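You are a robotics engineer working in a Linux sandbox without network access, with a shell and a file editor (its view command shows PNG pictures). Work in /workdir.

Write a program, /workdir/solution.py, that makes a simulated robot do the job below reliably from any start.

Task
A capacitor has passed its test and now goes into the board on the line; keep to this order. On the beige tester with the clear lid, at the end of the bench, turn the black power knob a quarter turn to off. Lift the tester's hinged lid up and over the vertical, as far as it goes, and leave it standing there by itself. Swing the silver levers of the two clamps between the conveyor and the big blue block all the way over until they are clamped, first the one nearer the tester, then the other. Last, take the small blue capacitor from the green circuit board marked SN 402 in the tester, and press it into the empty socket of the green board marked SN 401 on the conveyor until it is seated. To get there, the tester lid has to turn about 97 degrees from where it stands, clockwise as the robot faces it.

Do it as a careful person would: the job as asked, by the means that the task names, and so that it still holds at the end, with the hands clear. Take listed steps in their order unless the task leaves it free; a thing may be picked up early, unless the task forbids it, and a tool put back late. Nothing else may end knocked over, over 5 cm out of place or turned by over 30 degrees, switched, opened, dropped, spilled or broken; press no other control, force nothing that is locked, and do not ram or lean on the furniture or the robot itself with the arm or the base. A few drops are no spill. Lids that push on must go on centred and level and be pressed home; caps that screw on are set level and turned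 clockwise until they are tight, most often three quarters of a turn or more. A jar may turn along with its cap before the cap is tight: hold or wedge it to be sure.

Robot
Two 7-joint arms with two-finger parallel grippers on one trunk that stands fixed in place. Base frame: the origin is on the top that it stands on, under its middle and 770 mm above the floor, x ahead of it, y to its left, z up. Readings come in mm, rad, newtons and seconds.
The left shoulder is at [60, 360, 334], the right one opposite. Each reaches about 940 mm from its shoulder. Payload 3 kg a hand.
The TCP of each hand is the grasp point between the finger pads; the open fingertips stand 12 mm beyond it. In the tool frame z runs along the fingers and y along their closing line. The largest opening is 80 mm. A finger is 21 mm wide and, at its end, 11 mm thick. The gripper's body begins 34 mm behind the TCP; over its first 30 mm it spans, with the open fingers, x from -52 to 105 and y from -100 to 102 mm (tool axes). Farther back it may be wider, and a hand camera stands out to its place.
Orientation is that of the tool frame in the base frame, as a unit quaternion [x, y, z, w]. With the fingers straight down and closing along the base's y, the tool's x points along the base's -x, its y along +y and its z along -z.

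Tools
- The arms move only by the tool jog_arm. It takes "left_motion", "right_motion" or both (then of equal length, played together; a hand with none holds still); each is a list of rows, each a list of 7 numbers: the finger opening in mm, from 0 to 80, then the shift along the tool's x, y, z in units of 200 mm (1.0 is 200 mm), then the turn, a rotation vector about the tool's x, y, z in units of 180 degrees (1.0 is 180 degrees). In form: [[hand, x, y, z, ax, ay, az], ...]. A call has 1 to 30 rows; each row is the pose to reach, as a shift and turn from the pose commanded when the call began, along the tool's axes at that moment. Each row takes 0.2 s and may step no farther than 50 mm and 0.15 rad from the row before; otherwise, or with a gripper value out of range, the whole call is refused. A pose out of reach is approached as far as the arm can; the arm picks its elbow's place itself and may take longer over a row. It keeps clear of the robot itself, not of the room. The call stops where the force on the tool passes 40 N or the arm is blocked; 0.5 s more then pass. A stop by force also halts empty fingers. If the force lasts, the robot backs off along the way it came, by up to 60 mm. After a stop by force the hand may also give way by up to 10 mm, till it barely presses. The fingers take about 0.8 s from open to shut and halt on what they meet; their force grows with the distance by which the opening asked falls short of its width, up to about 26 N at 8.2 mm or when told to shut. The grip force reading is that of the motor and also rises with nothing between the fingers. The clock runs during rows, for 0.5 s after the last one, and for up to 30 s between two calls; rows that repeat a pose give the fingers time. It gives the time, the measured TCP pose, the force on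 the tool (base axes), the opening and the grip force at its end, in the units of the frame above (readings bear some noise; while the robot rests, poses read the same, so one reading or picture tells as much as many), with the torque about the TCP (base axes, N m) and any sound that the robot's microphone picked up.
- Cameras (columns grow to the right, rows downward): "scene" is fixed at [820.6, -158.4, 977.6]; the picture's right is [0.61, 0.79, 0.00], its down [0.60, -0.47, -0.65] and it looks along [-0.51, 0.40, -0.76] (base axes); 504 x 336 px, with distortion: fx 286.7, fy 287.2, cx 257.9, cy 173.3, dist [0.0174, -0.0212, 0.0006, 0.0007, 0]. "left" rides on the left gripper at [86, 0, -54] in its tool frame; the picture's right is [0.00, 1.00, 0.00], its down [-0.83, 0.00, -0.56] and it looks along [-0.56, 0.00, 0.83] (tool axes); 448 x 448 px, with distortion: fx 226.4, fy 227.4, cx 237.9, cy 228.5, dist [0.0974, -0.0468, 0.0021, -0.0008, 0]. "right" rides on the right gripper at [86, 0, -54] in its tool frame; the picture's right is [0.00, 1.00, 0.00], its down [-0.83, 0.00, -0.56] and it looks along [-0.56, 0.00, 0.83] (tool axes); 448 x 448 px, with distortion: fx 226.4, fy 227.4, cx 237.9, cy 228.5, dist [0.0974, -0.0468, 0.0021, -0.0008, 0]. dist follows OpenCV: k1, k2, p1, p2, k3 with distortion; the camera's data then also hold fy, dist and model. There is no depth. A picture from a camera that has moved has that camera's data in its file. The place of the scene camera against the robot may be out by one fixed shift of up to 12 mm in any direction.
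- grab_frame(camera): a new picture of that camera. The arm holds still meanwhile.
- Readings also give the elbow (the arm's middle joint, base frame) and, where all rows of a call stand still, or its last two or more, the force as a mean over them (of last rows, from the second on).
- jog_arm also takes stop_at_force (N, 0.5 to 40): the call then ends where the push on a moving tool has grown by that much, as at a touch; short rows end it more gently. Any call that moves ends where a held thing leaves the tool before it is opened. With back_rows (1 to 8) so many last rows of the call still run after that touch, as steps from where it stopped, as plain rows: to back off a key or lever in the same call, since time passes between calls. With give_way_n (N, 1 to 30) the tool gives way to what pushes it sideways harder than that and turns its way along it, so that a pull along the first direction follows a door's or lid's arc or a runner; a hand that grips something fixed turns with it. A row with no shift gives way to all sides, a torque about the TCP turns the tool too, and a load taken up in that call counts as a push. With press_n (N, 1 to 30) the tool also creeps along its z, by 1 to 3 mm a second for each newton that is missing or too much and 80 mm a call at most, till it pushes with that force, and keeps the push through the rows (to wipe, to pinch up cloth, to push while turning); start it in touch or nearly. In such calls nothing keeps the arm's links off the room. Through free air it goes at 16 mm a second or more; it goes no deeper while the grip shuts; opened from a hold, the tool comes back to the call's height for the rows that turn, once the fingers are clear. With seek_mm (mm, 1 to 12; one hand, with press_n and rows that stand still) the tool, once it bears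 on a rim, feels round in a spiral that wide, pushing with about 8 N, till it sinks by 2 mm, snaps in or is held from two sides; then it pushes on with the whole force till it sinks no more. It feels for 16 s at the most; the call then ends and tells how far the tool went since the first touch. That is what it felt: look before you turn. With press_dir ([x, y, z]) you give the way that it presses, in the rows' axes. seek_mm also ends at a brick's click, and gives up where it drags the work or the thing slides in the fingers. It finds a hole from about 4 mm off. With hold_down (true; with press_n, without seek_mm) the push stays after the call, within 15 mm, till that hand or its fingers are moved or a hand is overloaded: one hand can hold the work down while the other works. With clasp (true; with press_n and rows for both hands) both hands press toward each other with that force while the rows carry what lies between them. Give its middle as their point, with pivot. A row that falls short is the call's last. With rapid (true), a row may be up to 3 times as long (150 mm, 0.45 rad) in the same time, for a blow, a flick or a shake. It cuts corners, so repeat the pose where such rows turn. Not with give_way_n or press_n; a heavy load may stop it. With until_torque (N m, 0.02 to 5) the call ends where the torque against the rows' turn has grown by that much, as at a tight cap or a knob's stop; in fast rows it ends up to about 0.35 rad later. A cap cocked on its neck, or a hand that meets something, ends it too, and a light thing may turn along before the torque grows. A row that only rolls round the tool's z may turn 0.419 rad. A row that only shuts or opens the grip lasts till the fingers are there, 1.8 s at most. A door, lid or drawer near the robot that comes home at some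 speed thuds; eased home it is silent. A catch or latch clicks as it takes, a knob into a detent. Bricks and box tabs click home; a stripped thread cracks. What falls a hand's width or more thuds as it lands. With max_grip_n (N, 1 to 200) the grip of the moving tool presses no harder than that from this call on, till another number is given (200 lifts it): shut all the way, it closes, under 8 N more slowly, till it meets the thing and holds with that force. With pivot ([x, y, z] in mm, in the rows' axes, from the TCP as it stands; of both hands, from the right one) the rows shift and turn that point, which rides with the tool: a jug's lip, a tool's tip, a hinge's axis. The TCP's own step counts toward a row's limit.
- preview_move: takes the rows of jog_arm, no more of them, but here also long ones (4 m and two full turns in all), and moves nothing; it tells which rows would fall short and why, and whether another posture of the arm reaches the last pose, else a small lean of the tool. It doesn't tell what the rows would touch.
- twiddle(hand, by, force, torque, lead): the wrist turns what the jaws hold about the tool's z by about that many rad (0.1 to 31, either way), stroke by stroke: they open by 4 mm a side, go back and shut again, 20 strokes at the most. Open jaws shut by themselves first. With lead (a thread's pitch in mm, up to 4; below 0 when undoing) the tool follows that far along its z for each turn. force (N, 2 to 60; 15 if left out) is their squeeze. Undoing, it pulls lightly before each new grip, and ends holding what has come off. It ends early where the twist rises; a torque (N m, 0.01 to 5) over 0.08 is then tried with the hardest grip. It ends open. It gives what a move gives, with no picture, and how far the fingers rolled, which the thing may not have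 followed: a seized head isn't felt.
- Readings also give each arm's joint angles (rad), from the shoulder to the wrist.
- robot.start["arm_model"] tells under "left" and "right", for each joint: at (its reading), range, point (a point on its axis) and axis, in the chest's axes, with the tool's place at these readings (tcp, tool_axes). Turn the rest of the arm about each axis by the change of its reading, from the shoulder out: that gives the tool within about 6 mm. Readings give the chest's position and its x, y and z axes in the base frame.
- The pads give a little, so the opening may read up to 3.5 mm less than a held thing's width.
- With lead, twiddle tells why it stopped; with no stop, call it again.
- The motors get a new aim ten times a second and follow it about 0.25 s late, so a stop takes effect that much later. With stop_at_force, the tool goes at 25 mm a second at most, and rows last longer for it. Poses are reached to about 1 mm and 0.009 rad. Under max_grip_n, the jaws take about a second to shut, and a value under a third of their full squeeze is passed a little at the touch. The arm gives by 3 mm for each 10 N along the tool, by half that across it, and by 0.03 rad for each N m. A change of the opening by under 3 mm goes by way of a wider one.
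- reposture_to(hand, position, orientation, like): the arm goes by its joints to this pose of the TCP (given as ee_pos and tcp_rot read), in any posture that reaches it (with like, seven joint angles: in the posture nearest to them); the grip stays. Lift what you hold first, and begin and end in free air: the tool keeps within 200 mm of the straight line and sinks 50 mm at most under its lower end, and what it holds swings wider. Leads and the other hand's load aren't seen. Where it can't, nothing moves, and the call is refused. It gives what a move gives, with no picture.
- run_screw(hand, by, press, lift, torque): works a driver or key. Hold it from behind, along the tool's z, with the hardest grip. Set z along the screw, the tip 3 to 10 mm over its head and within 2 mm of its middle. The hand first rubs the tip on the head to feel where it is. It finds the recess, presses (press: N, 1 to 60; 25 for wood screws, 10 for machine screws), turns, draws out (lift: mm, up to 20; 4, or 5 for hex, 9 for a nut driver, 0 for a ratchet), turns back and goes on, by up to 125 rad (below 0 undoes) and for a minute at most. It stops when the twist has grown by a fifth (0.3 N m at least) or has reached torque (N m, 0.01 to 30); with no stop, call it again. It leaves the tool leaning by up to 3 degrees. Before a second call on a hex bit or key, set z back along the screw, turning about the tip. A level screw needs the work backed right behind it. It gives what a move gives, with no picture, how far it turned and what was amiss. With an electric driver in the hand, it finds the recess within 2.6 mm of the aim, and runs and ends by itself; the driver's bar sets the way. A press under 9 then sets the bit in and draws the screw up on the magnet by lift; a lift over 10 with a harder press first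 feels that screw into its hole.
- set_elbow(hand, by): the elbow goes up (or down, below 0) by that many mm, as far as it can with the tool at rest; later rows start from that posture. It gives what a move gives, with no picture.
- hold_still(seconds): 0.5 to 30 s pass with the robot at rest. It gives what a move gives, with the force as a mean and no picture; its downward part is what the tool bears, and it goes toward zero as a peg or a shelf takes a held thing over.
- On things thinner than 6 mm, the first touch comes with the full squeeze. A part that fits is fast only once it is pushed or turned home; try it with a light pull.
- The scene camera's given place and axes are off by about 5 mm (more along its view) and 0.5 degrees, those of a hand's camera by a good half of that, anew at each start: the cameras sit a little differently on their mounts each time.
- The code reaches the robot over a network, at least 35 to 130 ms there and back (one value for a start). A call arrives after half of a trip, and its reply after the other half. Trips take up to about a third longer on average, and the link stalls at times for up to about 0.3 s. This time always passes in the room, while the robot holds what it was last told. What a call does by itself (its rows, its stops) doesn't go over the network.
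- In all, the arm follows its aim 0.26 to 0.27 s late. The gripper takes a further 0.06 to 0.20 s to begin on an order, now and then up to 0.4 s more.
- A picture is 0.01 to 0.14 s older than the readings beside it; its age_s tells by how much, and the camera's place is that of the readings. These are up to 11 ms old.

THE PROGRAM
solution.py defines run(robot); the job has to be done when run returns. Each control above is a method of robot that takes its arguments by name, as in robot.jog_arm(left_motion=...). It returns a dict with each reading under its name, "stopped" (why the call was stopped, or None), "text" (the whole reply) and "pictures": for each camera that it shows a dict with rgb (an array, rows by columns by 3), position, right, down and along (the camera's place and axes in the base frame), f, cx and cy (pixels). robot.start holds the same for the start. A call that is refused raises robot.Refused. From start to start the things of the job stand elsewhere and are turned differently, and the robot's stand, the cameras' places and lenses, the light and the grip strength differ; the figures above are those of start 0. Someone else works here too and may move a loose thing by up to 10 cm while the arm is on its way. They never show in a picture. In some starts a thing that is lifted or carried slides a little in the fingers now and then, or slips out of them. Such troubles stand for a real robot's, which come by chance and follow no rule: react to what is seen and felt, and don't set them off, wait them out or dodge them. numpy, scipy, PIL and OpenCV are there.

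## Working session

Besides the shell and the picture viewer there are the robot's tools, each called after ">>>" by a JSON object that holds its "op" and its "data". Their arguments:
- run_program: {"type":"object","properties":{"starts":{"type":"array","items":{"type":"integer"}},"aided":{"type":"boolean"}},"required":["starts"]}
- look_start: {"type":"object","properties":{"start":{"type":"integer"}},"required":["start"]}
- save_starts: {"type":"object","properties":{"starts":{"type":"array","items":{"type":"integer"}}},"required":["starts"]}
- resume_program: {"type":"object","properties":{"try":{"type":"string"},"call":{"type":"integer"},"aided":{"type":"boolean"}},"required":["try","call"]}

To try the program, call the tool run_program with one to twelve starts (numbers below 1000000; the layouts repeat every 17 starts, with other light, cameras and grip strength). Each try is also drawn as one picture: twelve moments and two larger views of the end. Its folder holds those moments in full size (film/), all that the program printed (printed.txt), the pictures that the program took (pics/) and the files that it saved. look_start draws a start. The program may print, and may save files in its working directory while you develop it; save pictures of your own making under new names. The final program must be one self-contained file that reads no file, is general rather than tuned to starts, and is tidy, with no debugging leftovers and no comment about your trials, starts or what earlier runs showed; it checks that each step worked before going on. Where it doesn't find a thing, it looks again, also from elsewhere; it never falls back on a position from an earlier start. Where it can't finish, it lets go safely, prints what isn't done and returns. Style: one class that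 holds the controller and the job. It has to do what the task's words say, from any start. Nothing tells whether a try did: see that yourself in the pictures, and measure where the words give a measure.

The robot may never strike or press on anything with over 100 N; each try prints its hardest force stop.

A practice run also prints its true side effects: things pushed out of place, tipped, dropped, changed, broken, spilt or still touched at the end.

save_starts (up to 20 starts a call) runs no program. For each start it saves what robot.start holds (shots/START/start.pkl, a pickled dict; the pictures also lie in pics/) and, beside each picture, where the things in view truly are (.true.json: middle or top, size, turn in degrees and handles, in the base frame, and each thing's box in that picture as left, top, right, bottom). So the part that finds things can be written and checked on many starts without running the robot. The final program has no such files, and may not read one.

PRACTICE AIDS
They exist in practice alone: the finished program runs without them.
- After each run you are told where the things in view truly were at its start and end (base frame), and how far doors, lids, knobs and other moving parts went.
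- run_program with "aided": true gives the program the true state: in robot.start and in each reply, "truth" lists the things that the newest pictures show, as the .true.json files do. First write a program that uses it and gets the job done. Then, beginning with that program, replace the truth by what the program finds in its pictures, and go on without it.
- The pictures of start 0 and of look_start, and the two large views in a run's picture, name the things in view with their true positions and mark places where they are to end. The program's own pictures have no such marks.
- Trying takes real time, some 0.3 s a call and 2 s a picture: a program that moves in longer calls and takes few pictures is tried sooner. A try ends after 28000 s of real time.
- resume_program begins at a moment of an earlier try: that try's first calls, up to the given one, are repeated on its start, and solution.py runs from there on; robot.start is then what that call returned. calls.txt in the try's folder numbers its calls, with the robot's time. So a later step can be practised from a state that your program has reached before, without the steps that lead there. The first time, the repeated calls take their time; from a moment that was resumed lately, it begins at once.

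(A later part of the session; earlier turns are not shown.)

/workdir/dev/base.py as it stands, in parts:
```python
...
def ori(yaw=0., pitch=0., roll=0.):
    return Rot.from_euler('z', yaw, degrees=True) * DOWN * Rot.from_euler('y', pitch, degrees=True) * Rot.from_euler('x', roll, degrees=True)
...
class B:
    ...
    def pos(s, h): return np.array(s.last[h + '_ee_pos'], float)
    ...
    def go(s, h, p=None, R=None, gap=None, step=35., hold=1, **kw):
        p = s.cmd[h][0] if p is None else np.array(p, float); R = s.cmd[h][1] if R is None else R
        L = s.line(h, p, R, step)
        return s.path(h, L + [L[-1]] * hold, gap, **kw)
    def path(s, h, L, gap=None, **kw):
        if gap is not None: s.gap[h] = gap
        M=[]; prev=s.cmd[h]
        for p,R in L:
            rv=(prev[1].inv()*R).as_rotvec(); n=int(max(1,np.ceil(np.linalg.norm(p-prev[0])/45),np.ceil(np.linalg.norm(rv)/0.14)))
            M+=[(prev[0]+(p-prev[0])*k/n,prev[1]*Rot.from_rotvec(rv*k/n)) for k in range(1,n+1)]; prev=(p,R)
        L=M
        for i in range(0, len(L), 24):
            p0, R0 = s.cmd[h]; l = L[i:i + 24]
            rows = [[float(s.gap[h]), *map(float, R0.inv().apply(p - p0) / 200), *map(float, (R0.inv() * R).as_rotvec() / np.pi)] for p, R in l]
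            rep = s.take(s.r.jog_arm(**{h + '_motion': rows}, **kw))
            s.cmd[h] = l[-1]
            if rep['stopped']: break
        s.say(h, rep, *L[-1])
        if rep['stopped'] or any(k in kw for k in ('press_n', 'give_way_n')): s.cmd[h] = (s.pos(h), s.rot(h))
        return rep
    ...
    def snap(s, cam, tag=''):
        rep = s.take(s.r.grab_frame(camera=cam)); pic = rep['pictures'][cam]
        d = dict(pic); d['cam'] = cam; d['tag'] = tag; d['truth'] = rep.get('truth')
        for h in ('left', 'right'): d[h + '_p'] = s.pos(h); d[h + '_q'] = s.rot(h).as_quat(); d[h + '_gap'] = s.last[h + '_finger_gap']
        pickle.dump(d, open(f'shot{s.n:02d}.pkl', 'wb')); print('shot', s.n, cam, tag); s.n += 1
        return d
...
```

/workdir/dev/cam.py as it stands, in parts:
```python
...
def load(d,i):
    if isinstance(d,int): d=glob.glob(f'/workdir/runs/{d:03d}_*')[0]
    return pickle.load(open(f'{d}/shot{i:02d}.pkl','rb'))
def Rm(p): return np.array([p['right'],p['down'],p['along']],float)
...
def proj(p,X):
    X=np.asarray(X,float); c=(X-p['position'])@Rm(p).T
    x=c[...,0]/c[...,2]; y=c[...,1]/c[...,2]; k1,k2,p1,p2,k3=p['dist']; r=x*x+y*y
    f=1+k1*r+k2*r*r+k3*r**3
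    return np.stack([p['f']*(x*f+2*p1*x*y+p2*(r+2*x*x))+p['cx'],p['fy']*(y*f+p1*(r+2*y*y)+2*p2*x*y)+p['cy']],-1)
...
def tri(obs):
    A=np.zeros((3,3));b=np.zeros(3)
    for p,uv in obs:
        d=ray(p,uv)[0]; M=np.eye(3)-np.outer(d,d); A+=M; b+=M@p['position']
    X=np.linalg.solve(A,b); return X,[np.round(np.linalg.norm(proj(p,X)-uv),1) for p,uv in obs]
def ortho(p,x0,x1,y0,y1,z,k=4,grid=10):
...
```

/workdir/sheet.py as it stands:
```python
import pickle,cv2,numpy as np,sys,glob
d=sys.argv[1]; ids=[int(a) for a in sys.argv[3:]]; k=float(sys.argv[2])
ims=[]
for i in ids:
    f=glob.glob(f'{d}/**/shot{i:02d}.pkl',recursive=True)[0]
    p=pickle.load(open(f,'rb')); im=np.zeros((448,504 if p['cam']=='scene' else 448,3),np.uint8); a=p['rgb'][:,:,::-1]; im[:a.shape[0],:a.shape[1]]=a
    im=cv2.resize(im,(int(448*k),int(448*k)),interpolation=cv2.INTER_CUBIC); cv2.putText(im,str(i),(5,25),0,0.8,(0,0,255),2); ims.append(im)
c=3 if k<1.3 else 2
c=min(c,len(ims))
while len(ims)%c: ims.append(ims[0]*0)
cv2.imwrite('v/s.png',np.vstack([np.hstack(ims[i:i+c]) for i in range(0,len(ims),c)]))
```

View /workdir/v/s.png

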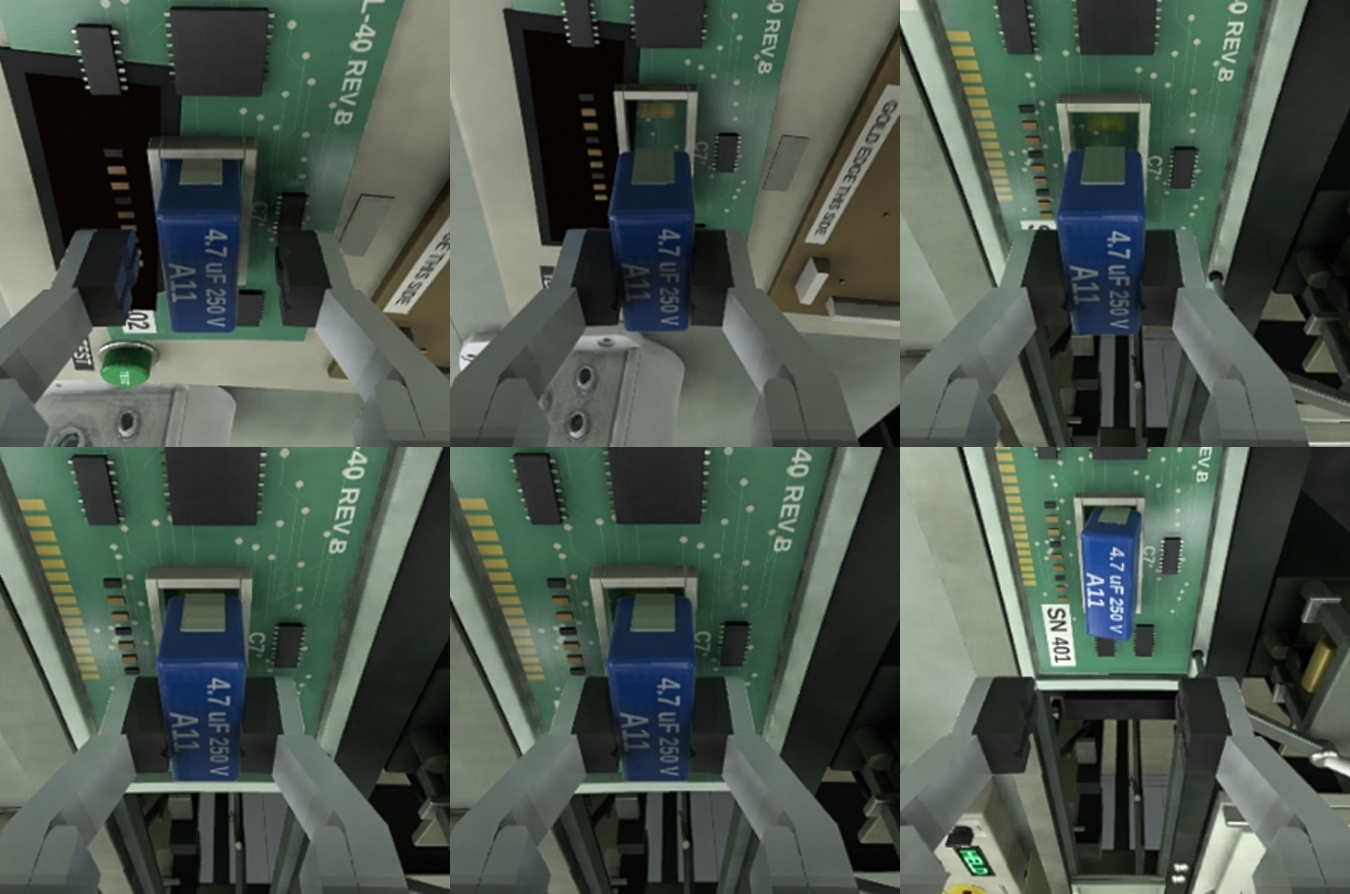

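```bash
cd /workdir; cat > dev/e7.py <<'E'
def run(robot):
    b = B(robot); h='left'
    b.go('right',[400,-350,420],ori(0),80)
    def look(T,yaw,dist,pitch=0,roll=0,off=(0,0)):
        R=ori(yaw,pitch,roll); d=R.apply([-0.56+off[0]+0.3,off[1],0.9]); d/=np.linalg.norm(d)
        p=np.array(T,float)-d*dist-R.apply([86,0,-54]); b.go(h,p,R); b.snap(h)
    T=(60,730,60)
    for a in [(0,330),(0,220),(-45,220),(-90,220),(-90,280,10,10),(-45,280,15,-10),(0,260,-15,0),(0,260,15,15),(45,230),(90,230),(90,300,-10,-10),(135,280),(170,280)]: look(T,*a)
    T=(190,710,70)
    for a in [(160,330),(90,300),(45,300),(0,300),(-45,300),(-90,300)]: look(T,*a)
    b.go(h,[0,700,200],ori(90,-10)); 
    b.go(h,[-100,700,150],ori(90))
    for g in (80,60,40,20,0):
        b.go(h,gap=g,hold=3); b.snap(h)
    b.go(h,[0,720,330],ori(0),80)
    b.path(h,[(np.array([60+r*np.cos(a),360+r*np.sin(a),350]),ori(0)) for r,a in zip(np.linspace(360,588,24),np.radians(np.linspace(95,-29,24)))])
    T=(574,74,157)
    for a in [(0,300),(0,200),(0,150),(45,200),(75,180),(0,200,15,0),(0,200,-15,15),(-45,200),(-90,200),(-90,150),(-90,220,-15,-15),(-135,220),(-180,220)]: look(T,*a)
    T=(667,60,200)
    for a in [(-180,220),(-135,220),(-90,220),(-45,220),(0,220),(45,220)]: look(T,*a)
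    for T in [(667,126,200),(667,0,200)]:
        for a in [(0,160),(-56,160),(-120,160)]: look(T,*a)
E
cat dev/base.py dev/e7.py > solution.py
```

```text
(no output)
```

>>> {"op": "run_program", "data": {"starts": [0,5,8], "aided": true}}

```text
start 0: the program ran to its end; ended at 108 s after 105 calls; force stops 0; side effects: none; picture: runs/008_start0/film.png
truly, at the start (base frame, mm): tester power switch middle [45.0, 800.0, 70.0], turned to 90.0 degrees (shut 0.0, open 90.0); tester lid middle [200.0, 710.0, 94.0], turned to -0.0 degrees (shut 0.0, open 100.0); left swing clamp middle [664.0, 151.0, 199.0], turned to 0.0 degrees (shut 0.0, open 58.0); right swing clamp middle [664.0, 23.0, 198.0], turned to 0.0 degrees (shut 0.0, open 58.0); blue capacitor middle [60.0, 710.0, 73.0], turned -90.0 degrees; board SN 401 socket top [574.0, 74.0, 157.0], turned -90.0 degrees; circuit board middle [574.0, 74.0, 159.0], turned -90.0 degrees; board carrier middle [574.0, 74.0, 156.0], turned -90.0 degrees; circuit board middle [60.0, 710.0, 64.0], turned -90.0 degrees; test button middle [48.0, 615.0, 65.0], slid to -0.0 (shut 0.0, open 3.0)
truly, at the end (base frame, mm): tester power switch middle [45.0, 800.0, 70.0], turned to 90.0 degrees (shut 0.0, open 90.0); tester lid middle [200.0, 710.0, 94.0], turned to -0.0 degrees (shut 0.0, open 100.0); left swing clamp middle [664.0, 151.0, 199.0], turned to 0.0 degrees (shut 0.0, open 58.0); right swing clamp middle [664.0, 23.0, 198.0], turned to 0.0 degrees (shut 0.0, open 58.0); blue capacitor middle [60.0, 710.0, 73.0], turned -90.0 degrees; board SN 401 socket top [574.0, 74.0, 157.0], turned -90.0 degrees; test button middle [48.0, 615.0, 65.0], slid to -0.0 (shut 0.0, open 3.0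); circuit board middle [60.0, 710.0, 64.0], turned -90.0 degrees; board carrier middle [574.0, -426.0, 156.0], turned -90.0 degrees; small pin header middle [675.0, -358.0, 165.0], turned -115.0 degrees; small pin header middle [678.0, -382.0, 165.0], turned -68.0 degrees; small pin header middle [675.0, -430.0, 165.0], turned -74.0 degrees; small pin header middle [681.0, -406.0, 165.0], turned -71.0 degrees; lamp switch middle [330.0, -495.0, 65.0], turned to 0.0 degrees (shut 0.0, open 90.0); board carrier middle [574.0, 609.0, 156.0], turned -90.0 degrees; small pin header middle [704.0, -362.0, 165.0], turned -77.0 degrees
truly, parts that move: tester power switch turns from 0 (shut) to 90 (open) degrees: 90 at the start, 90 to 90 on the way, 90 at the end; tester lid turns from 0 (shut) to 100 (open) degrees: -0 at the start, -0 to -0 on the way, -0 at the end; left swing clamp turns from 0 (shut) to 58 (open) degrees: 0 at the start, 0 to 0 on the way, 0 at the end; right swing clamp turns from 0 (shut) to 58 (open) degrees: 0 at the start, 0 to 0 on the way, 0 at the end; test button slides from 0 (shut) to 3 (open) mm: -0 at the start, -0 to -0 on the way, -0 at the end; lamp switch turns from 0 (shut) to 90 (open) degrees: 0 at the start, 0 to 0 on the way, 0 at the end; main switch turns from 0 (shut) to 90 (open) degrees: 90 at the start, 90 to 90 on the way, 90 at the end
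8   20.5 -147.7] F [ 0.5 -0.1 -0.1] T [0.0, 0.0, 0.03] g 80.1 0.0  
shot 31 left 
t=73.2 l [136.2 694.7 297.8] e [-437.8  651.2    2.7] [  -4.4   20.9 -103.2] F [-1.1  0.5  0.3] T [-0.02, 0.02, 0.0] g 80.1 0.0  
shot 32 left 
t=74.0 l [135.5 695.3 294.5] e [-438.5  665.7   47.4] [  -4.4   20.9 -103.2] F [ 0.6 -0.2 -0.1] T [0.02, -0.02, -0.03] g 80.1 0.1  
shot 33 left 
t=75.7 l [216.7 709.  341.7] e [-316.6  619.8   31.4] [  -4.5   21.3 -102.8] F [-0.1 -0.6  0.3] T [0.01, -0.02, 0.02] g 80.1 0.1  
shot 34 left 
t=77.1 l [200.5 701.6 347.1] e [-355.9  645.2   32.7] [-10.8  26.4 -74.9] F [ 0.2  1.  -0.3] T [0.0, 0.01, -0.02] g 80.1 0.0  
shot 35 left 
t=77.9 l [201.4 701.  346.9] e [-347.7  627.    32.5] [ -0.1  27.  -30.8] F [-0.4  0.3 -0.6] T [-0.06, 0.01, -0.01] g 80.1 0.2  
shot 36 left 
t=79.3 l [284.2 638.1 348. ] e [-357.9  578.1   -9.4] [ -0.1  27.  -30.8] F [ 1.  -0.4 -0.3] T [0.0, -0.02, 0.0] g 80.1 0.0  
shot 37 left 
t=81.5 l [279.3 619.2 346.9] e [-370.1  576.8  -10.5] [ -0.3  26.6 -30.9] F [-0.3 -0.6 -0.9] T [0.0, 0.0, 0.01] g 80.1 0.0  
shot 38 left 
t=83.7 l [289.1 602.8 340.4] e [-377.9  567.7  -17. ] [ -0.2  27.  -30.7] F [ 0.  -0.2 -0.6] T [-0.01, -0.01, -0.02] g 80.1 0.1  
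shot 39 left 
t=85.9 l [305.7 601.1 331. ] e [-378.9  558.7  -26.4] [ -0.1  26.8 -31. ] F [ 0.3  0.7 -0.7] T [-0.01, 0.0, 0.02] g 80.1 0.1  
shot 40 left 
t=88.1 l [319.5 612.7 326.7] e [-372.4  552.7  -30.7] [ -0.2  26.7 -30.9] F [ 1.2  0.  -0.4] T [0.04, 0.0, -0.02] g 80.1 0.0  
shot 41 left 
t=90.3 l [323.7 631.5 327.6] e [-360.9  553.9  -29.8] [ -0.3  26.7 -31. ] F [-0.2 -0.4  0. ] T [0.01, -0.02, -0.02] g 80.1 0.1  
shot 42 left 
t=92.6 l [340.3 667.7 260.1] e [-368.3  541.7  -39.6] [ -0.1  27.  -30.7] F [ 0.4  0.2 -0.8] T [-0.03, 0.01, -0.01] g 80.1 0.0  
shot 43 left 
t=95.2 l [310.1 647.5 272.3] e [-380.2  556.   -27.4] [ -0.3  26.9 -31.1] F [ 0.4 -0.1  0.3] T [0.0, 0.0, 0.01] g 80.1 0.0  
shot 44 left 
t=98.0 l [276.1 668.3 290.7] e [-370.1  578.3   -9. ] [ -0.3  27.  -31.1] F [ 0.5 -0.2  0.1] T [0.03, 0.02, 0.02] g 80.1 0.0  
shot 45 left 
t=102.4 l [278.6 559.7 274.8] e [-430.   559.7  -24.9] [ -0.1  26.9 -30.9] F [ 0.  -0.6  0.2] T [0.02, 0.0, -0.04] g 80.1 0.1  
shot 46 left 
t=105.1 l [247.7 539.7 287.6] e [-442.6  574.2  -12.1] [ -0.1  27.  -31.1] F [-0.4 -0.5  0.3] T [0.0, -0.01, -0.03] g 80.1 0.1  
shot 47 left 
t=107.9 l [213.3 560.2 306.3] e [-432.9  596.2    6.6] [ -0.1  26.7 -31. ] F [ 0.3 -0.5 -0.3] T [-0.02, 0.02, 0.03] g 80.1 0.0  
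shot 48 left

start 5: the program ran to its end; ended at 113 s after 105 calls; force stops 0; side effects: none; picture: runs/008_start5/film.png
truly, at the start (base frame, mm): tester power switch middle [45.0, 750.0, 70.0], turned to 90.0 degrees (shut 0.0, open 90.0); tester lid middle [200.0, 660.0, 94.0], turned to -0.0 degrees (shut 0.0, open 100.0); left swing clamp middle [664.0, 101.0, 199.0], turned to 0.0 degrees (shut 0.0, open 58.0); right swing clamp middle [664.0, -27.0, 198.0], turned to 0.0 degrees (shut 0.0, open 58.0); blue capacitor middle [42.0, 660.0, 73.0], turned -90.0 degrees; board SN 401 socket top [574.0, 24.0, 157.0], turned -90.0 degrees; circuit board middle [574.0, 24.0, 159.0], turned -90.0 degrees; board carrier middle [574.0, 24.0, 156.0], turned -90.0 degrees; circuit board middle [42.0, 660.0, 64.0], turned -90.0 degrees
truly, at the end (base frame, mm): tester power switch middle [45.0, 750.0, 70.0], turned to 90.0 degrees (shut 0.0, open 90.0); tester lid middle [200.0, 660.0, 94.0], turned to -0.0 degrees (shut 0.0, open 100.0); left swing clamp middle [664.0, 101.0, 199.0], turned to 0.0 degrees (shut 0.0, open 58.0); right swing clamp middle [664.0, -27.0, 198.0], turned to 0.0 degrees (shut 0.0, open 58.0); blue capacitor middle [42.0, 660.0, 73.0], turned -90.0 degrees; board SN 401 socket top [574.0, 24.0, 157.0], turned -90.0 degrees; test button middle [48.0, 565.0, 65.0], slid to -0.0 (shut 0.0, open 3.0); circuit board middle [42.0, 660.0, 64.0], turned -90.0 degrees; board carrier middle [574.0, -476.0, 156.0], turned -90.0 degrees; small pin header middle [675.0, -408.0, 165.0], turned -115.0 degrees; small pin header middle [678.0, -432.0, 165.0], turned -68.0 degrees; board carrier middle [574.0, 559.0, 156.0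], turned -90.0 degrees; small pin header middle [681.0, -456.0, 165.0], turned -71.0 degrees; small pin header middle [675.0, -480.0, 165.0], turned -74.0 degrees; small pin header middle [704.0, -412.0, 165.0], turned -77.0 degrees; small pin header middle [707.0, -436.0, 165.0], turned -80.0 degrees
truly, parts that move: tester power switch turns from 0 (shut) to 90 (open) degrees: 90 at the start, 90 to 90 on the way, 90 at the end; tester lid turns from 0 (shut) to 100 (open) degrees: -0 at the start, -0 to -0 on the way, -0 at the end; left swing clamp turns from 0 (shut) to 58 (open) degrees: 0 at the start, 0 to 0 on the way, 0 at the end; right swing clamp turns from 0 (shut) to 58 (open) degrees: 0 at the start, 0 to 0 on the way, 0 at the end; lamp switch turns from 0 (shut) to 90 (open) degrees: 0 at the start, 0 to 0 on the way, 0 at the end; test button slides from 0 (shut) to 3 (open) mm: -0 at the start, -0 to -0 on the way, -0 at the end
-13.6   20.7 -147.4] F [-0.1 -0.1  0.2] T [-0.05, 0.02, 0.02] g 79.5 0.1  
shot 31 left 
t=75.9 l [136.2 694.3 298.6] e [-437.8  650.8    3.5] [  -4.4   21.3 -103.5] F [ 0.4 -0.2 -0.6] T [0.0, 0.02, 0.02] g 79.5 0.1  
shot 32 left 
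t=77.5 l [136.2 694.8 295.6] e [-437.8  665.2   48.5] [  -4.4   21.1 -103.2] F [ 0.7 -0.1  0. ] T [-0.03, 0.01, -0.03] g 79.5 0.1  
shot 33 left 
t=79.2 l [220.6 708.8 343.9] e [-312.7  619.6   33.6] [  -4.5   21.1 -102.9] F [-0.1 -0.7 -0.8] T [0.01, -0.03, -0.02] g 79.5 0.0  
shot 34 left 
t=80.9 l [203.1 699.2 348.6] e [-353.3  642.8   34.2] [-10.5  26.3 -75.4] F [-1.2  0.1 -0.9] T [-0.02, -0.02, 0.0] g 79.5 0.0  
shot 35 left 
t=81.8 l [203.2 699.2 348.8] e [-345.9  625.2   34.4] [  0.4  26.6 -31.3] F [0.4 0.  0.3] T [0.0, 0.02, -0.01] g 79.5 0.1  
shot 36 left 
t=83.3 l [284.8 633.3 347.9] e [-357.3  573.3   -9.5] [ -0.   26.7 -31.4] F [ 0.2  0.6 -0.1] T [-0.02, 0.04, 0.0] g 79.5 0.1  
shot 37 left 
t=85.5 l [281.4 615.7 349. ] e [-368.   573.3   -8.4] [  0.1  26.8 -31.4] F [-0.3 -0.3  0.3] T [-0.04, -0.02, 0.01] g 79.5 0.0  
shot 38 left 
t=87.8 l [291.3 600.6 342. ] e [-375.7  565.5  -15.4] [  0.2  26.8 -31.4] F [ 0.1 -0.5  0.8] T [0.01, 0.04, -0.03] g 79.5 0.1  
shot 39 left 
t=90.1 l [307.4 598.1 333.3] e [-377.2  555.7  -24.1] [  0.3  26.6 -31.4] F [ 0.8  0.9 -0.1] T [-0.05, -0.04, -0.02] g 79.5 0.1  
shot 40 left 
t=92.4 l [322.6 610.4 328.3] e [-369.3  550.4  -29.1] [  0.   26.8 -31.2] F [0.  0.7 0.3] T [0.0, 0.02, 0.04] g 79.5 0.1  
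shot 41 left 
t=94.7 l [326.  628.5 329.8] e [-358.6  550.9  -27.6] [  0.2  26.8 -31.4] F [-0.3 -0.1  0.8] T [0.0, 0.01, -0.03] g 79.5 0.2  
shot 42 left 
t=96.9 l [341.8 664.6 261.7] e [-366.8  538.6  -38. ] [ -0.1  26.8 -31.7] F [ 0.6 -0.4 -0.9] T [-0.01, 0.02, 0.0] g 79.5 0.1  
shot 43 left 
t=99.6 l [312.8 644.6 273.3] e [-377.5  553.1  -26.4] [ -0.1  26.8 -31.7] F [-0.3 -0.4 -0.1] T [0.02, -0.03, 0.0] g 79.5 0.0  
shot 44 left 
t=102.5 l [278.  666.  292.7] e [-368.2  576.    -7. ] [  0.   26.7 -31.5] F [ 0.7  0.  -0.4] T [0.04, -0.01, 0.01] g 79.5 0.1  
shot 45 left 
t=107.0 l [279.6 557.6 276.1] e [-429.   557.6  -23.6] [  0.1  26.7 -31.4] F [ 0.6 -0.2  0. ] T [0.0, 0.0, 0.0] g 79.5 0.2  
shot 46 left 
t=109.7 l [248.5 536.4 288.5] e [-441.8  570.9  -11.2] [  0.2  26.7 -31.7] F [-0.3 -1.1  0.2] T [-0.02, 0.0, 0.05] g 79.5 0.0  
shot 47 left 
t=112.5 l [214.7 557.  308.2] e [-431.5  593.     8.5] [  0.1  26.8 -31.7] F [ 0.2 -0.2 -0.4] T [0.02, -0.02, 0.0] g 79.5 0.1  
shot 48 left

start 8: the program ran to its end; ended at 109 s after 105 calls; force stops 0; side effects: none; picture: runs/008_start8/film.png
truly, at the start (base frame, mm): tester power switch middle [-5.0, 800.0, 70.0], turned to 90.0 degrees (shut 0.0, open 90.0); tester lid middle [150.0, 710.0, 94.0], turned to -0.0 degrees (shut 0.0, open 100.0); left swing clamp middle [614.0, 151.0, 199.0], turned to 0.0 degrees (shut 0.0, open 58.0); right swing clamp middle [614.0, 23.0, 198.0], turned to 0.0 degrees (shut 0.0, open 58.0); blue capacitor middle [-16.0, 710.0, 73.0], turned -90.0 degrees; board SN 401 socket top [524.0, 74.0, 157.0], turned -90.0 degrees; circuit board middle [524.0, 74.0, 159.0], turned -90.0 degrees; board carrier middle [524.0, 74.0, 156.0], turned -90.0 degrees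; circuit board middle [-16.0, 710.0, 64.0], turned -90.0 degrees; test button middle [-2.0, 615.0, 65.0], slid to -0.0 (shut 0.0, open 3.0); board tester plug middle [288.0, 980.0, 95.0], turned -90.0 degrees; board tester cord middle [157.0, 936.0, 10.0]
truly, at the end (base frame, mm): tester power switch middle [-5.0, 800.0, 70.0], turned to 90.0 degrees (shut 0.0, open 90.0); tester lid middle [150.0, 710.0, 94.0], turned to -0.0 degrees (shut 0.0, open 100.0); left swing clamp middle [614.0, 151.0, 199.0], turned to 0.0 degrees (shut 0.0, open 58.0); right swing clamp middle [614.0, 23.0, 198.0], turned to 0.0 degrees (shut 0.0, open 58.0); blue capacitor middle [-16.0, 710.0, 73.0], turned -90.0 degrees; board SN 401 socket top [524.0, 74.0, 157.0], turned -90.0 degrees; board carrier middle [524.0, -426.0, 156.0], turned -90.0 degrees; test button middle [-2.0, 615.0, 65.0], slid to -0.0 (shut 0.0, open 3.0); small pin header middle [625.0, -358.0, 165.0], turned -115.0 degrees; small pin header middle [628.0, -382.0, 165.0], turned -68.0 degrees; board carrier middle [524.0, 609.0, 156.0], turned -90.0 degrees; small pin header middle [631.0, -406.0, 165.0], turned -71.0 degrees; small pin header middle [625.0, -430.0, 165.0], turned -74.0 degrees; small pin header middle [654.0, -362.0, 165.0], turned -77.0 degrees; small pin header middle [651.0, -410.0, 165.0], turned -83.0 degrees; small pin header middle [657.0, -386.0, 165.0], turned -80.0 degrees
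truly, parts that move: tester power switch turns from 0 (shut) to 90 (open) degrees: 90 at the start, 90 to 90 on the way, 90 at the end; tester lid turns from 0 (shut) to 100 (open) degrees: -0 at the start, -0 to -0 on the way, -0 at the end; left swing clamp turns from 0 (shut) to 58 (open) degrees: 0 at the start, 0 to 0 on the way, 0 at the end; right swing clamp turns from 0 (shut) to 58 (open) degrees: 0 at the start, 0 to 0 on the way, 0 at the end; test button slides from 0 (shut) to 3 (open) mm: -0 at the start, -0 to -0 on the way, -0 at the end
2] [ -13.9   20.5 -147.2] F [-0.7  0.  -0.4] T [0.04, -0.01, 0.01] g 79.8 0.0  
shot 31 left 
t=73.3 l [135.1 694.7 297.3] e [-438.9  651.2    2.2] [  -4.2   20.9 -102.7] F [ 0.5 -0.5  1.1] T [0.01, 0.01, -0.01] g 79.8 0.1  
shot 32 left 
t=74.1 l [134.  695.3 293.3] e [-440.   665.7   46.2] [  -4.3   20.8 -102.7] F [ 0.1  0.1 -0.5] T [0.0, 0.0, -0.01] g 79.8 0.0  
shot 33 left 
t=75.8 l [215.8 707.6 342.8] e [-317.5  618.4   32.5] [  -4.3   20.9 -102.7] F [-1.2 -0.5 -0.7] T [0.01, 0.0, 0.02] g 79.8 0.0  
shot 34 left 
t=77.2 l [200.5 701.9 347.1] e [-355.9  645.5   32.7] [-10.7  26.2 -74.4] F [-0.8  0.   0.6] T [-0.02, 0.03, 0.02] g 79.8 0.0  
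shot 35 left 
t=78.0 l [200.6 701.6 347.1] e [-348.5  627.6   32.7] [  0.2  26.9 -30.8] F [ 0.1 -0.2  0. ] T [0.0, 0.03, -0.02] g 79.8 0.1  
shot 36 left 
t=79.6 l [282.8 637.1 346.7] e [-359.3  577.1  -10.7] [  0.2  26.9 -30.8] F [-0.3 -0.1  0.7] T [0.0, -0.01, 0.0] g 79.8 0.1  
shot 37 left 
t=81.9 l [279.2 619.2 346.2] e [-370.2  576.8  -11.2] [  0.1  26.9 -30.7] F [-0.3 -0.7 -1.1] T [0.0, -0.01, 0.0] g 79.8 0.0  
shot 38 left 
t=84.1 l [290.1 604.5 339.9] e [-376.9  569.4  -17.5] [  0.1  26.9 -30.9] F [ 0.2 -0.9  0.2] T [0.0, 0.02, 0.04] g 79.8 0.1  
shot 39 left 
t=86.3 l [307.2 602.6 331.1] e [-377.4  560.2  -26.3] [  0.2  27.1 -30.7] F [-0.1 -0.4  0.7] T [-0.04, 0.01, 0.03] g 79.8 0.1  
shot 40 left 
t=88.6 l [321.  613.6 326. ] e [-370.9  553.6  -31.4] [  0.   27.  -30.7] F [-0.1 -0.1 -0.1] T [0.01, -0.03, 0.04] g 79.8 0.1  
shot 41 left 
t=90.8 l [323.8 632.6 326.5] e [-360.8  555.   -30.9] [  0.1  26.8 -30.5] F [ 0.4 -0.2  0.1] T [0.0, -0.01, 0.0] g 79.8 0.0  
shot 42 left 
t=93.1 l [340.9 670.8 258.7] e [-367.7  544.8  -41. ] [ -0.1  26.9 -30.8] F [-0.6  0.8 -0.4] T [-0.05, 0.01, -0.01] g 79.8 0.1  
shot 43 left 
t=95.7 l [310.3 649.8 270.6] e [-380.   558.3  -29.1] [  0.2  27.1 -30.8] F [-0.6  0.8 -0.5] T [0.03, -0.04, 0.01] g 79.8 0.0  
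shot 44 left 
t=98.5 l [275.6 668.9 290.8] e [-370.6  578.9   -8.9] [  0.1  26.8 -30.8] F [ 0.1 -0.7  0.9] T [-0.02, 0.03, 0.0] g 79.8 0.0  
shot 45 left 
t=103.0 l [279.5 561.4 275.7] e [-429.1  561.4  -24. ] [ -0.   26.7 -30.8] F [ 0.9  0.1 -0.5] T [0.0, 0.01, 0.0] g 79.8 0.0  
shot 46 left 
t=105.6 l [248.4 540.6 286.5] e [-441.9  575.1  -13.2] [ -0.1  26.8 -30.8] F [-1.3  0.  -0.2] T [0.02, 0.01, 0.01] g 79.8 0.1  
shot 47 left 
t=108.4 l [214.  560.5 305.7] e [-432.2  596.5    6. ] [  0.1  26.8 -30.9] F [-0.5 -0.3  0.2] T [0.0, 0.03, 0.0] g 79.8 0.1  
shot 48 left
```

```bash
cd /workdir; grep -v '^shot' runs/008_start0/printed.txt | cut -c1-250 | sed -n 12,31p | cut -d'F' -f1; grep -m2 -v 'g [0-9.]* [0-9.]*  $' runs/008_start0/printed.txt | grep -v shot | cut -c1-400
cat >> dev/cam.py <<'E'
from scipy.spatial.transform import Rotation as Rot
def ld(d,i): return pickle.load(open(f'/workdir/runs/{d}/shot{i:02d}.pkl','rb'))
def fix(p,c):
    q=dict(p); R=Rm(p); q['position']=p['position']+c[:3]@R; R2=Rot.from_rotvec(np.radians(c[3:6])).as_matrix()@R
    q['right'],q['down'],q['along']=R2
    if len(c)>6: q['f']=p['f']+c[6]; q['fy']=p['fy']+c[6]; q['cx']=p['cx']+c[7]; q['cy']=p['cy']+c[8]
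    return q
E
cat > ba.py <<'E'
import sys; sys.path.insert(0,'dev')
from cam import *
from scipy.optimize import least_squares
out={}
for d,(ox,oy) in (('008_start0',(0,0)),('008_start5',(0,-50)),('008_start8',(-50,0))):
    P=[ld(d,i) for i in range(19)]
    x0,y0,k=ox-30,oy+570,2
    O=[cv2.cvtColor(ortho(p,x0,x0+160,y0,y0+280,61,k,0),cv2.COLOR_BGR2GRAY) for p in P]
    ref=1
    pts=cv2.goodFeaturesToTrack(O[ref],200,0.03,8,blockSize=7).reshape(-1,2)
    obs=[]
    for j,q in enumerate(pts):
        u,v=int(q[0]),int(q[1]); w=14
        if min(u,v)<w+24 or u>O[0].shape[1]-w-25 or v>O[0].shape[0]-w-25: continue
        T=O[ref][v-w:v+w+1,u-w:u+w+1]; l=[]
        for i,o in enumerate(O):
            r=cv2.matchTemplate(o[v-w-24:v+w+25,u-w-24:u+w+25],T,cv2.TM_CCOEFF_NORMED); _,m,_,(a,b)=cv2.minMaxLoc(r)
            if m<0.9 or min(a,b)==0 or max(a,b)==48: continue
            da=(r[b,a-1]-r[b,a+1])/2/(r[b,a-1]+r[b,a+1]-2*m); db=(r[b-1,a]-r[b+1,a])/2/(r[b-1,a]+r[b+1,a]-2*m)
            X=[x0+(v+b+db-24)/k,y0+(u+a+da-24)/k,61]; l.append((i,proj(P[i],X)))
        if len(l)>=6: obs.append(l)
    def res(c,ret=False):
        Q=[fix(p,c) for p in P]; r=[];Xs=[]
        for l in obs:
            X,_=tri([(Q[i],uv) for i,uv in l]); Xs.append(X); r+=[proj(Q[i],X)-uv for i,uv in l]
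        return np.array(Xs) if ret else np.ravel(r)
    for n in (6,9):
        s=least_squares(res,np.zeros(n),loss='soft_l1',f_scale=0.3,diff_step=None,max_nfev=12)
        print(d,len(obs),s.x,'med',np.median(abs(res(np.zeros(6)))),'->',np.median(abs(s.fun)),'z',np.percentile(res(s.x,True)[:,2],[25,50,75]))
        if n==6: out[d]=s.x
pickle.dump(out,open('dev/calib.pkl','wb'))
E
time python3 ba.py
```

```text
t=25.0 l [ 98.5 694.1 288. ] e [-2.2  1.5  0.4] [-0.1  0.1 -0.1] 
t=27.2 l [ 53.5 736.5 276.1] e [-0.6  0.6  1.1] [ 0.2 -0.2 -0. ] 
t=29.2 l [ 51.1 731.9 274.6] e [-0.7  0.5 -0.4] [-0.1  0.2  0. ] 
t=31.1 l [196.1 707.9 332.4] e [ 0.8 -0.2 -0.6] [-0.3  0.2  0.1] 
t=34.1 l [189.6 713.4 304.2] e [-0.4  0.7 -0. ] [-0.1  0.1  0. ] 
t=36.3 l [192.1 712.1 304.1] e [ 0.2  0.2 -0.1] [-0.1  0.2  0. ] 
t=38.5 l [192.8 710.4 304.2] e [ 0.1  0.4 -0. ] [ 0.   0.1 -0.1] 
t=40.7 l [191.5 708.1 304.5] e [-0.4  0.   0.3] [0.  0.1 0.1] 
t=42.9 l [189.7 707.5 304.2] e [-0.3  0.2 -0. ] [-0.3  0.2 -0.2] 
t=47.3 l [ 94.5 703.1 250.7] e [94.5  3.1 50.7] [ 0.2 -7.6 87.6] 
t=48.2 l [ 96.4 687.  241.1] e [196.4 -13.   91.1] [ 7.2 -0.9 88.1] 
t=49.5 l [ 96.3 687.2 241.2] e [196.3 -12.8  91.2] [ 7.1 -0.8 88.1] 
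t=51.2 l [ 96.3 687.2 241.1] e [196.3 -12.8  91.1] [ 7.1 -0.8 88.1] 
t=52.8 l [ 96.3 687.2 241.1] e [196.3 -12.8  91.1] [ 7.1 -0.8 88.1] 
t=54.4 l [ 96.4 687.1 241. ] e [196.4 -12.9  91. ] [ 7.1 -0.8 88.1] 
t=56.2 l [ 96.4 687.1 241. ] e [196.4 -12.9  91. ] [ 7.1 -0.8 88.1] 
t=57.6 l [ 96.9 687.8 242. ] e [ 96.9 -32.2 -88. ] [  6.2  -7.8 177.7] 
t=59.1 l [ 93.6 702.7 247.7] e [-480.7  627.8 -102.3] [  6.8  -7.1 178. ] 
t=60.3 l [ 93.6 701.3 289.9] e [-483.1  627.3 -101.3] [  6.6  -7.3 178.1] 
t=61.1 l [ 86.9 703.6 269.6] e [-517.6  629.6  -25.5] [  6.8  -7.2 178.6] 
008_start0 159 [ 5.02 -1.51  4.32  0.21  0.24  0.17] med 1.9840257264573893 -> 0.1129126468816537 z [60.68 61.72 62.27]
008_start0 159 [ 4.96 -1.96  5.45  0.04  0.24  0.17 -0.58 -0.03 -1.07] med 1.9840257264573893 -> 0.11161648484059583 z [60.73 61.77 62.31]
008_start5 122 [ 5.39  0.92 -4.23  0.09 -0.02 -0.24] med 2.6567722872782866 -> 0.08145071589625275 z [60.84 61.38 61.99]
008_start5 122 [ 5.16  0.77 -3.82  0.02  0.01 -0.24 -0.14 -0.36 -0.37] med 2.6567722872782866 -> 0.07801345693486184 z [60.85 61.36 61.96]
008_start8 95 [ 2.76 -1.77 -2.38  0.32  0.23  0.07] med 0.796794314162355 -> 0.11036204564224761 z [60.83 61.85 62.3 ]
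008_start8 95 [ 2.48 -1.92 -2.07  0.21  0.29  0.08  0.02 -0.63 -0.57] med 0.796794314162355 -> 0.10339251076612754 z [60.94 61.91 62.28]
real	1m51.544s
user	1m55.554s
sys	0m0.828s
```

```bash
cd /workdir; python3 - <<'E'
s=open('dev/base.py').read()
s=s.replace("""        if rep['stopped'] or any(""","""        if rep['stopped'] or (s.sync and True) or any(""").replace("s.n = 0\n","s.n = 0; s.sync = False; s.quiet = False\n",1).replace("        ex = {k","        if s.quiet and not rep['stopped'] and np.linalg.norm(s.pos(h)-p)<6: return\n        ex = {k").replace("print('shot', s.n, cam, tag); ","")
open('dev/base.py','w').write(s)
E
cat > dev/e7.py <<'E'
def run(robot):
    b = B(robot); h='left'; b.sync=b.quiet=True
    b.go('right',[400,-350,420],ori(0),80)
    def look(T,yaw,dist,pitch=0,roll=0,off=(0,0)):
        R=ori(yaw,pitch,roll); d=R.apply([-0.56+off[0]+0.3,off[1],0.9]); d/=np.linalg.norm(d)
        p=np.array(T,float)-d*dist-R.apply([86,0,-54]); b.go(h,p,R); b.snap(h)
    b.go(h,[-100,700,250],ori(0)); b.go(h,[-150,700,200],ori(90))
    for g in (80,60,40):
        b.go(h,gap=g,hold=3); b.snap(h)
    b.go(h,[0,720,330],ori(0),80)
    b.path(h,[(np.array([60+r*np.cos(a),360+r*np.sin(a),350]),ori(0)) for r,a in zip(np.linspace(360,588,24),np.radians(np.linspace(95,-29,24)))])
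    T=np.array(robot.start['truth'][0]['centre']); T=np.array([t for t in robot.start['truth'] if 'SN 401' in t['name']][0]['top'])
    for a in [(0,300),(0,200),(0,150),(45,200),(70,180),(0,200,15,0),(0,200,-15,15),(-45,200),(-90,200),(-90,150),(-90,220,-15,-15),(-135,220),(-170,220)]: look(T,*a)
    for a in [(-170,220),(-135,220),(-90,220),(-45,220),(0,220),(45,220)]: look(T+[93,-14,43],*a)
    for D in [(93,52,43),(93,-75,43)]:
        for a in [(0,160),(-56,160),(-120,160)]: look(T+D,*a)
E
cat dev/base.py dev/e7.py > solution.py
```

```text
(no output)
```

>>> {"op": "run_program", "data": {"starts": [0,8], "aided": true}}

```text
start 0: the program ran to its end; ended at 80 s after 62 calls; force stops 0; side effects: none; picture: runs/009_start0/film.png
truly, at the start (base frame, mm): tester power switch middle [45.0, 800.0, 70.0], turned to 90.0 degrees (shut 0.0, open 90.0); tester lid middle [200.0, 710.0, 94.0], turned to -0.0 degrees (shut 0.0, open 100.0); left swing clamp middle [664.0, 151.0, 199.0], turned to 0.0 degrees (shut 0.0, open 58.0); right swing clamp middle [664.0, 23.0, 198.0], turned to 0.0 degrees (shut 0.0, open 58.0); blue capacitor middle [60.0, 710.0, 73.0], turned -90.0 degrees; board SN 401 socket top [574.0, 74.0, 157.0], turned -90.0 degrees; circuit board middle [574.0, 74.0, 159.0], turned -90.0 degrees; board carrier middle [574.0, 74.0, 156.0], turned -90.0 degrees; circuit board middle [60.0, 710.0, 64.0], turned -90.0 degrees; test button middle [48.0, 615.0, 65.0], slid to -0.0 (shut 0.0, open 3.0)
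truly, at the end (base frame, mm): tester lid middle [200.0, 710.0, 94.0], turned to -0.0 degrees (shut 0.0, open 100.0); left swing clamp middle [664.0, 151.0, 199.0], turned to 0.0 degrees (shut 0.0, open 58.0); right swing clamp middle [664.0, 23.0, 198.0], turned to 0.0 degrees (shut 0.0, open 58.0); board SN 401 socket top [574.0, 74.0, 157.0], turned -90.0 degrees; right socket contact middle [574.0, 48.0, 159.0], slid to -0.0 (shut 0.0, open 2.0); circuit board middle [574.0, 74.0, 159.0], turned -90.0 degrees; board carrier middle [574.0, 74.0, 156.0], turned -90.0 degrees; left socket contact middle [574.0, 100.0, 159.0], slid to -0.0 (shut 0.0, open 2.0); board carrier middle [574.0, -426.0, 156.0], turned -90.0 degrees; small pin header middle [675.0, -358.0, 165.0], turned -115.0 degrees; small pin header middle [704.0, -362.0, 165.0], turned -77.0 degrees; small pin header middle [733.0, -366.0, 165.0], turned -89.0 degrees; small pin header middle [678.0, -382.0, 165.0], turned -68.0 degrees; small pin header middle [707.0, -386.0, 165.0], turned -80.0 degrees; small pin header middle [675.0, -430.0, 165.0], turned -74.0 degrees; small pin header middle [681.0, -406.0, 165.0], turned -71.0 degrees
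truly, parts that move: tester power switch turns from 0 (shut) to 90 (open) degrees: 90 at the start, 90 to 90 on the way, 90 at the end; tester lid turns from 0 (shut) to 100 (open) degrees: -0 at the start, -0 to -0 on the way, -0 at the end; left swing clamp turns from 0 (shut) to 58 (open) degrees: 0 at the start, 0 to 0 on the way, 0 at the end; right swing clamp turns from 0 (shut) to 58 (open) degrees: 0 at the start, 0 to 0 on the way, 0 at the end; test button slides from 0 (shut) to 3 (open) mm: -0 at the start, -0 to -0 on the way, -0 at the end; lamp switch turns from 0 (shut) to 90 (open) degrees: 0 at the start, 0 to 0 on the way, 0 at the end; main switch turns from 0 (shut) to 90 (open) degrees: 90 at the start, 90 to 90 on the way, 90 at the end; right clamp piston slides from 0 (shut) to 4 (open) mm: -0 at the start, -0 to -0 on the way, -0 at the end

start 8: the program ran to its end; ended at 81 s after 62 calls; force stops 0; side effects: none; picture: runs/009_start8/film.png
truly, at the start (base frame, mm): tester power switch middle [-5.0, 800.0, 70.0], turned to 90.0 degrees (shut 0.0, open 90.0); tester lid middle [150.0, 710.0, 94.0], turned to -0.0 degrees (shut 0.0, open 100.0); left swing clamp middle [614.0, 151.0, 199.0], turned to 0.0 degrees (shut 0.0, open 58.0); right swing clamp middle [614.0, 23.0, 198.0], turned to 0.0 degrees (shut 0.0, open 58.0); blue capacitor middle [-16.0, 710.0, 73.0], turned -90.0 degrees; board SN 401 socket top [524.0, 74.0, 157.0], turned -90.0 degrees; circuit board middle [524.0, 74.0, 159.0], turned -90.0 degrees; board carrier middle [524.0, 74.0, 156.0], turned -90.0 degrees; circuit board middle [-16.0, 710.0, 64.0], turned -90.0 degrees; test button middle [-2.0, 615.0, 65.0], slid to -0.0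 (shut 0.0, open 3.0); board tester plug middle [288.0, 980.0, 95.0], turned -90.0 degrees; board tester cord middle [157.0, 936.0, 10.0]
truly, at the end (base frame, mm): tester power switch middle [-5.0, 800.0, 70.0], turned to 90.0 degrees (shut 0.0, open 90.0); tester lid middle [150.0, 710.0, 94.0], turned to -0.0 degrees (shut 0.0, open 100.0); left swing clamp middle [614.0, 151.0, 199.0], turned to 0.0 degrees (shut 0.0, open 58.0); right swing clamp middle [614.0, 23.0, 198.0], turned to 0.0 degrees (shut 0.0, open 58.0); blue capacitor middle [-16.0, 710.0, 73.0], turned -90.0 degrees; board SN 401 socket top [524.0, 74.0, 157.0], turned -90.0 degrees; right socket contact middle [524.0, 48.0, 159.0], slid to -0.0 (shut 0.0, open 2.0); circuit board middle [524.0, 74.0, 159.0], turned -90.0 degrees; board carrier middle [524.0, 74.0, 156.0], turned -90.0 degrees; left socket contact middle [524.0, 100.0, 159.0], slid to -0.0 (shut 0.0, open 2.0); board carrier middle [524.0, -426.0, 156.0], turned -90.0 degrees; small pin header middle [625.0, -358.0, 165.0], turned -115.0 degrees; small pin header middle [628.0, -382.0, 165.0], turned -68.0 degrees; small pin header middle [631.0, -406.0, 165.0], turned -71.0 degrees; small pin header middle [625.0, -430.0, 165.0], turned -74.0 degrees; small pin header middle [654.0, -362.0, 165.0], turned -77.0 degrees
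truly, parts that move: tester power switch turns from 0 (shut) to 90 (open) degrees: 90 at the start, 90 to 90 on the way, 90 at the end; tester lid turns from 0 (shut) to 100 (open) degrees: -0 at the start, -0 to -0 on the way, -0 at the end; left swing clamp turns from 0 (shut) to 58 (open) degrees: 0 at the start, 0 to 0 on the way, 0 at the end; right swing clamp turns from 0 (shut) to 58 (open) degrees: 0 at the start, 0 to 0 on the way, 0 at the end; test button slides from 0 (shut) to 3 (open) mm: -0 at the start, -0 to -0 on the way, -0 at the end; right clamp piston slides from 0 (shut) to 4 (open) mm: -0 at the start, -0 to -0 on the way, -0 at the end; left socket contact slides from 0 (shut) to 2 (open) mm: -0 at the start, -0 to -0 on the way, -0 at the end; right socket contact slides from 0 (shut) to 2 (open) mm: -0 at the start, -0 to -0 on the way, -0 at the end
```

```bash
cd /workdir; cat > t.py <<'E'
import sys; sys.path.insert(0,'dev')
from cam import *
C=pickle.load(open('dev/calib.pkl','rb'))
P=[fix(ld('009_start0',i),C['008_start0']) for i in range(28)]
def med(P,*a,**k): return np.median([ortho(p,*a,**k) for p in P],0).astype(np.uint8)
def oo(P,cx,cy,hx,hy,z,k,g=5):
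    Q=[dict(p,position=p['position']-[cx,cy,0]) for p in P]
    return med(Q,-hx,hx,-hy,hy,z,k,g)
a=oo(P[4:16],574,74,55,95,157,7)
b=np.hstack([oo(P[4:16],574,74,20,31,z,7) for z in (159,161,163)])
b=np.pad(b,((0,0),(0,a.shape[1]-b.shape[1]),(0,0)))
cv2.imwrite('v/a.png',np.vstack([a,b]))
E
python3 t.py; python3 sheet.py runs/009_start0 1 0 16 17 18 22 23 24 25 27
```

```text
(no output)
```

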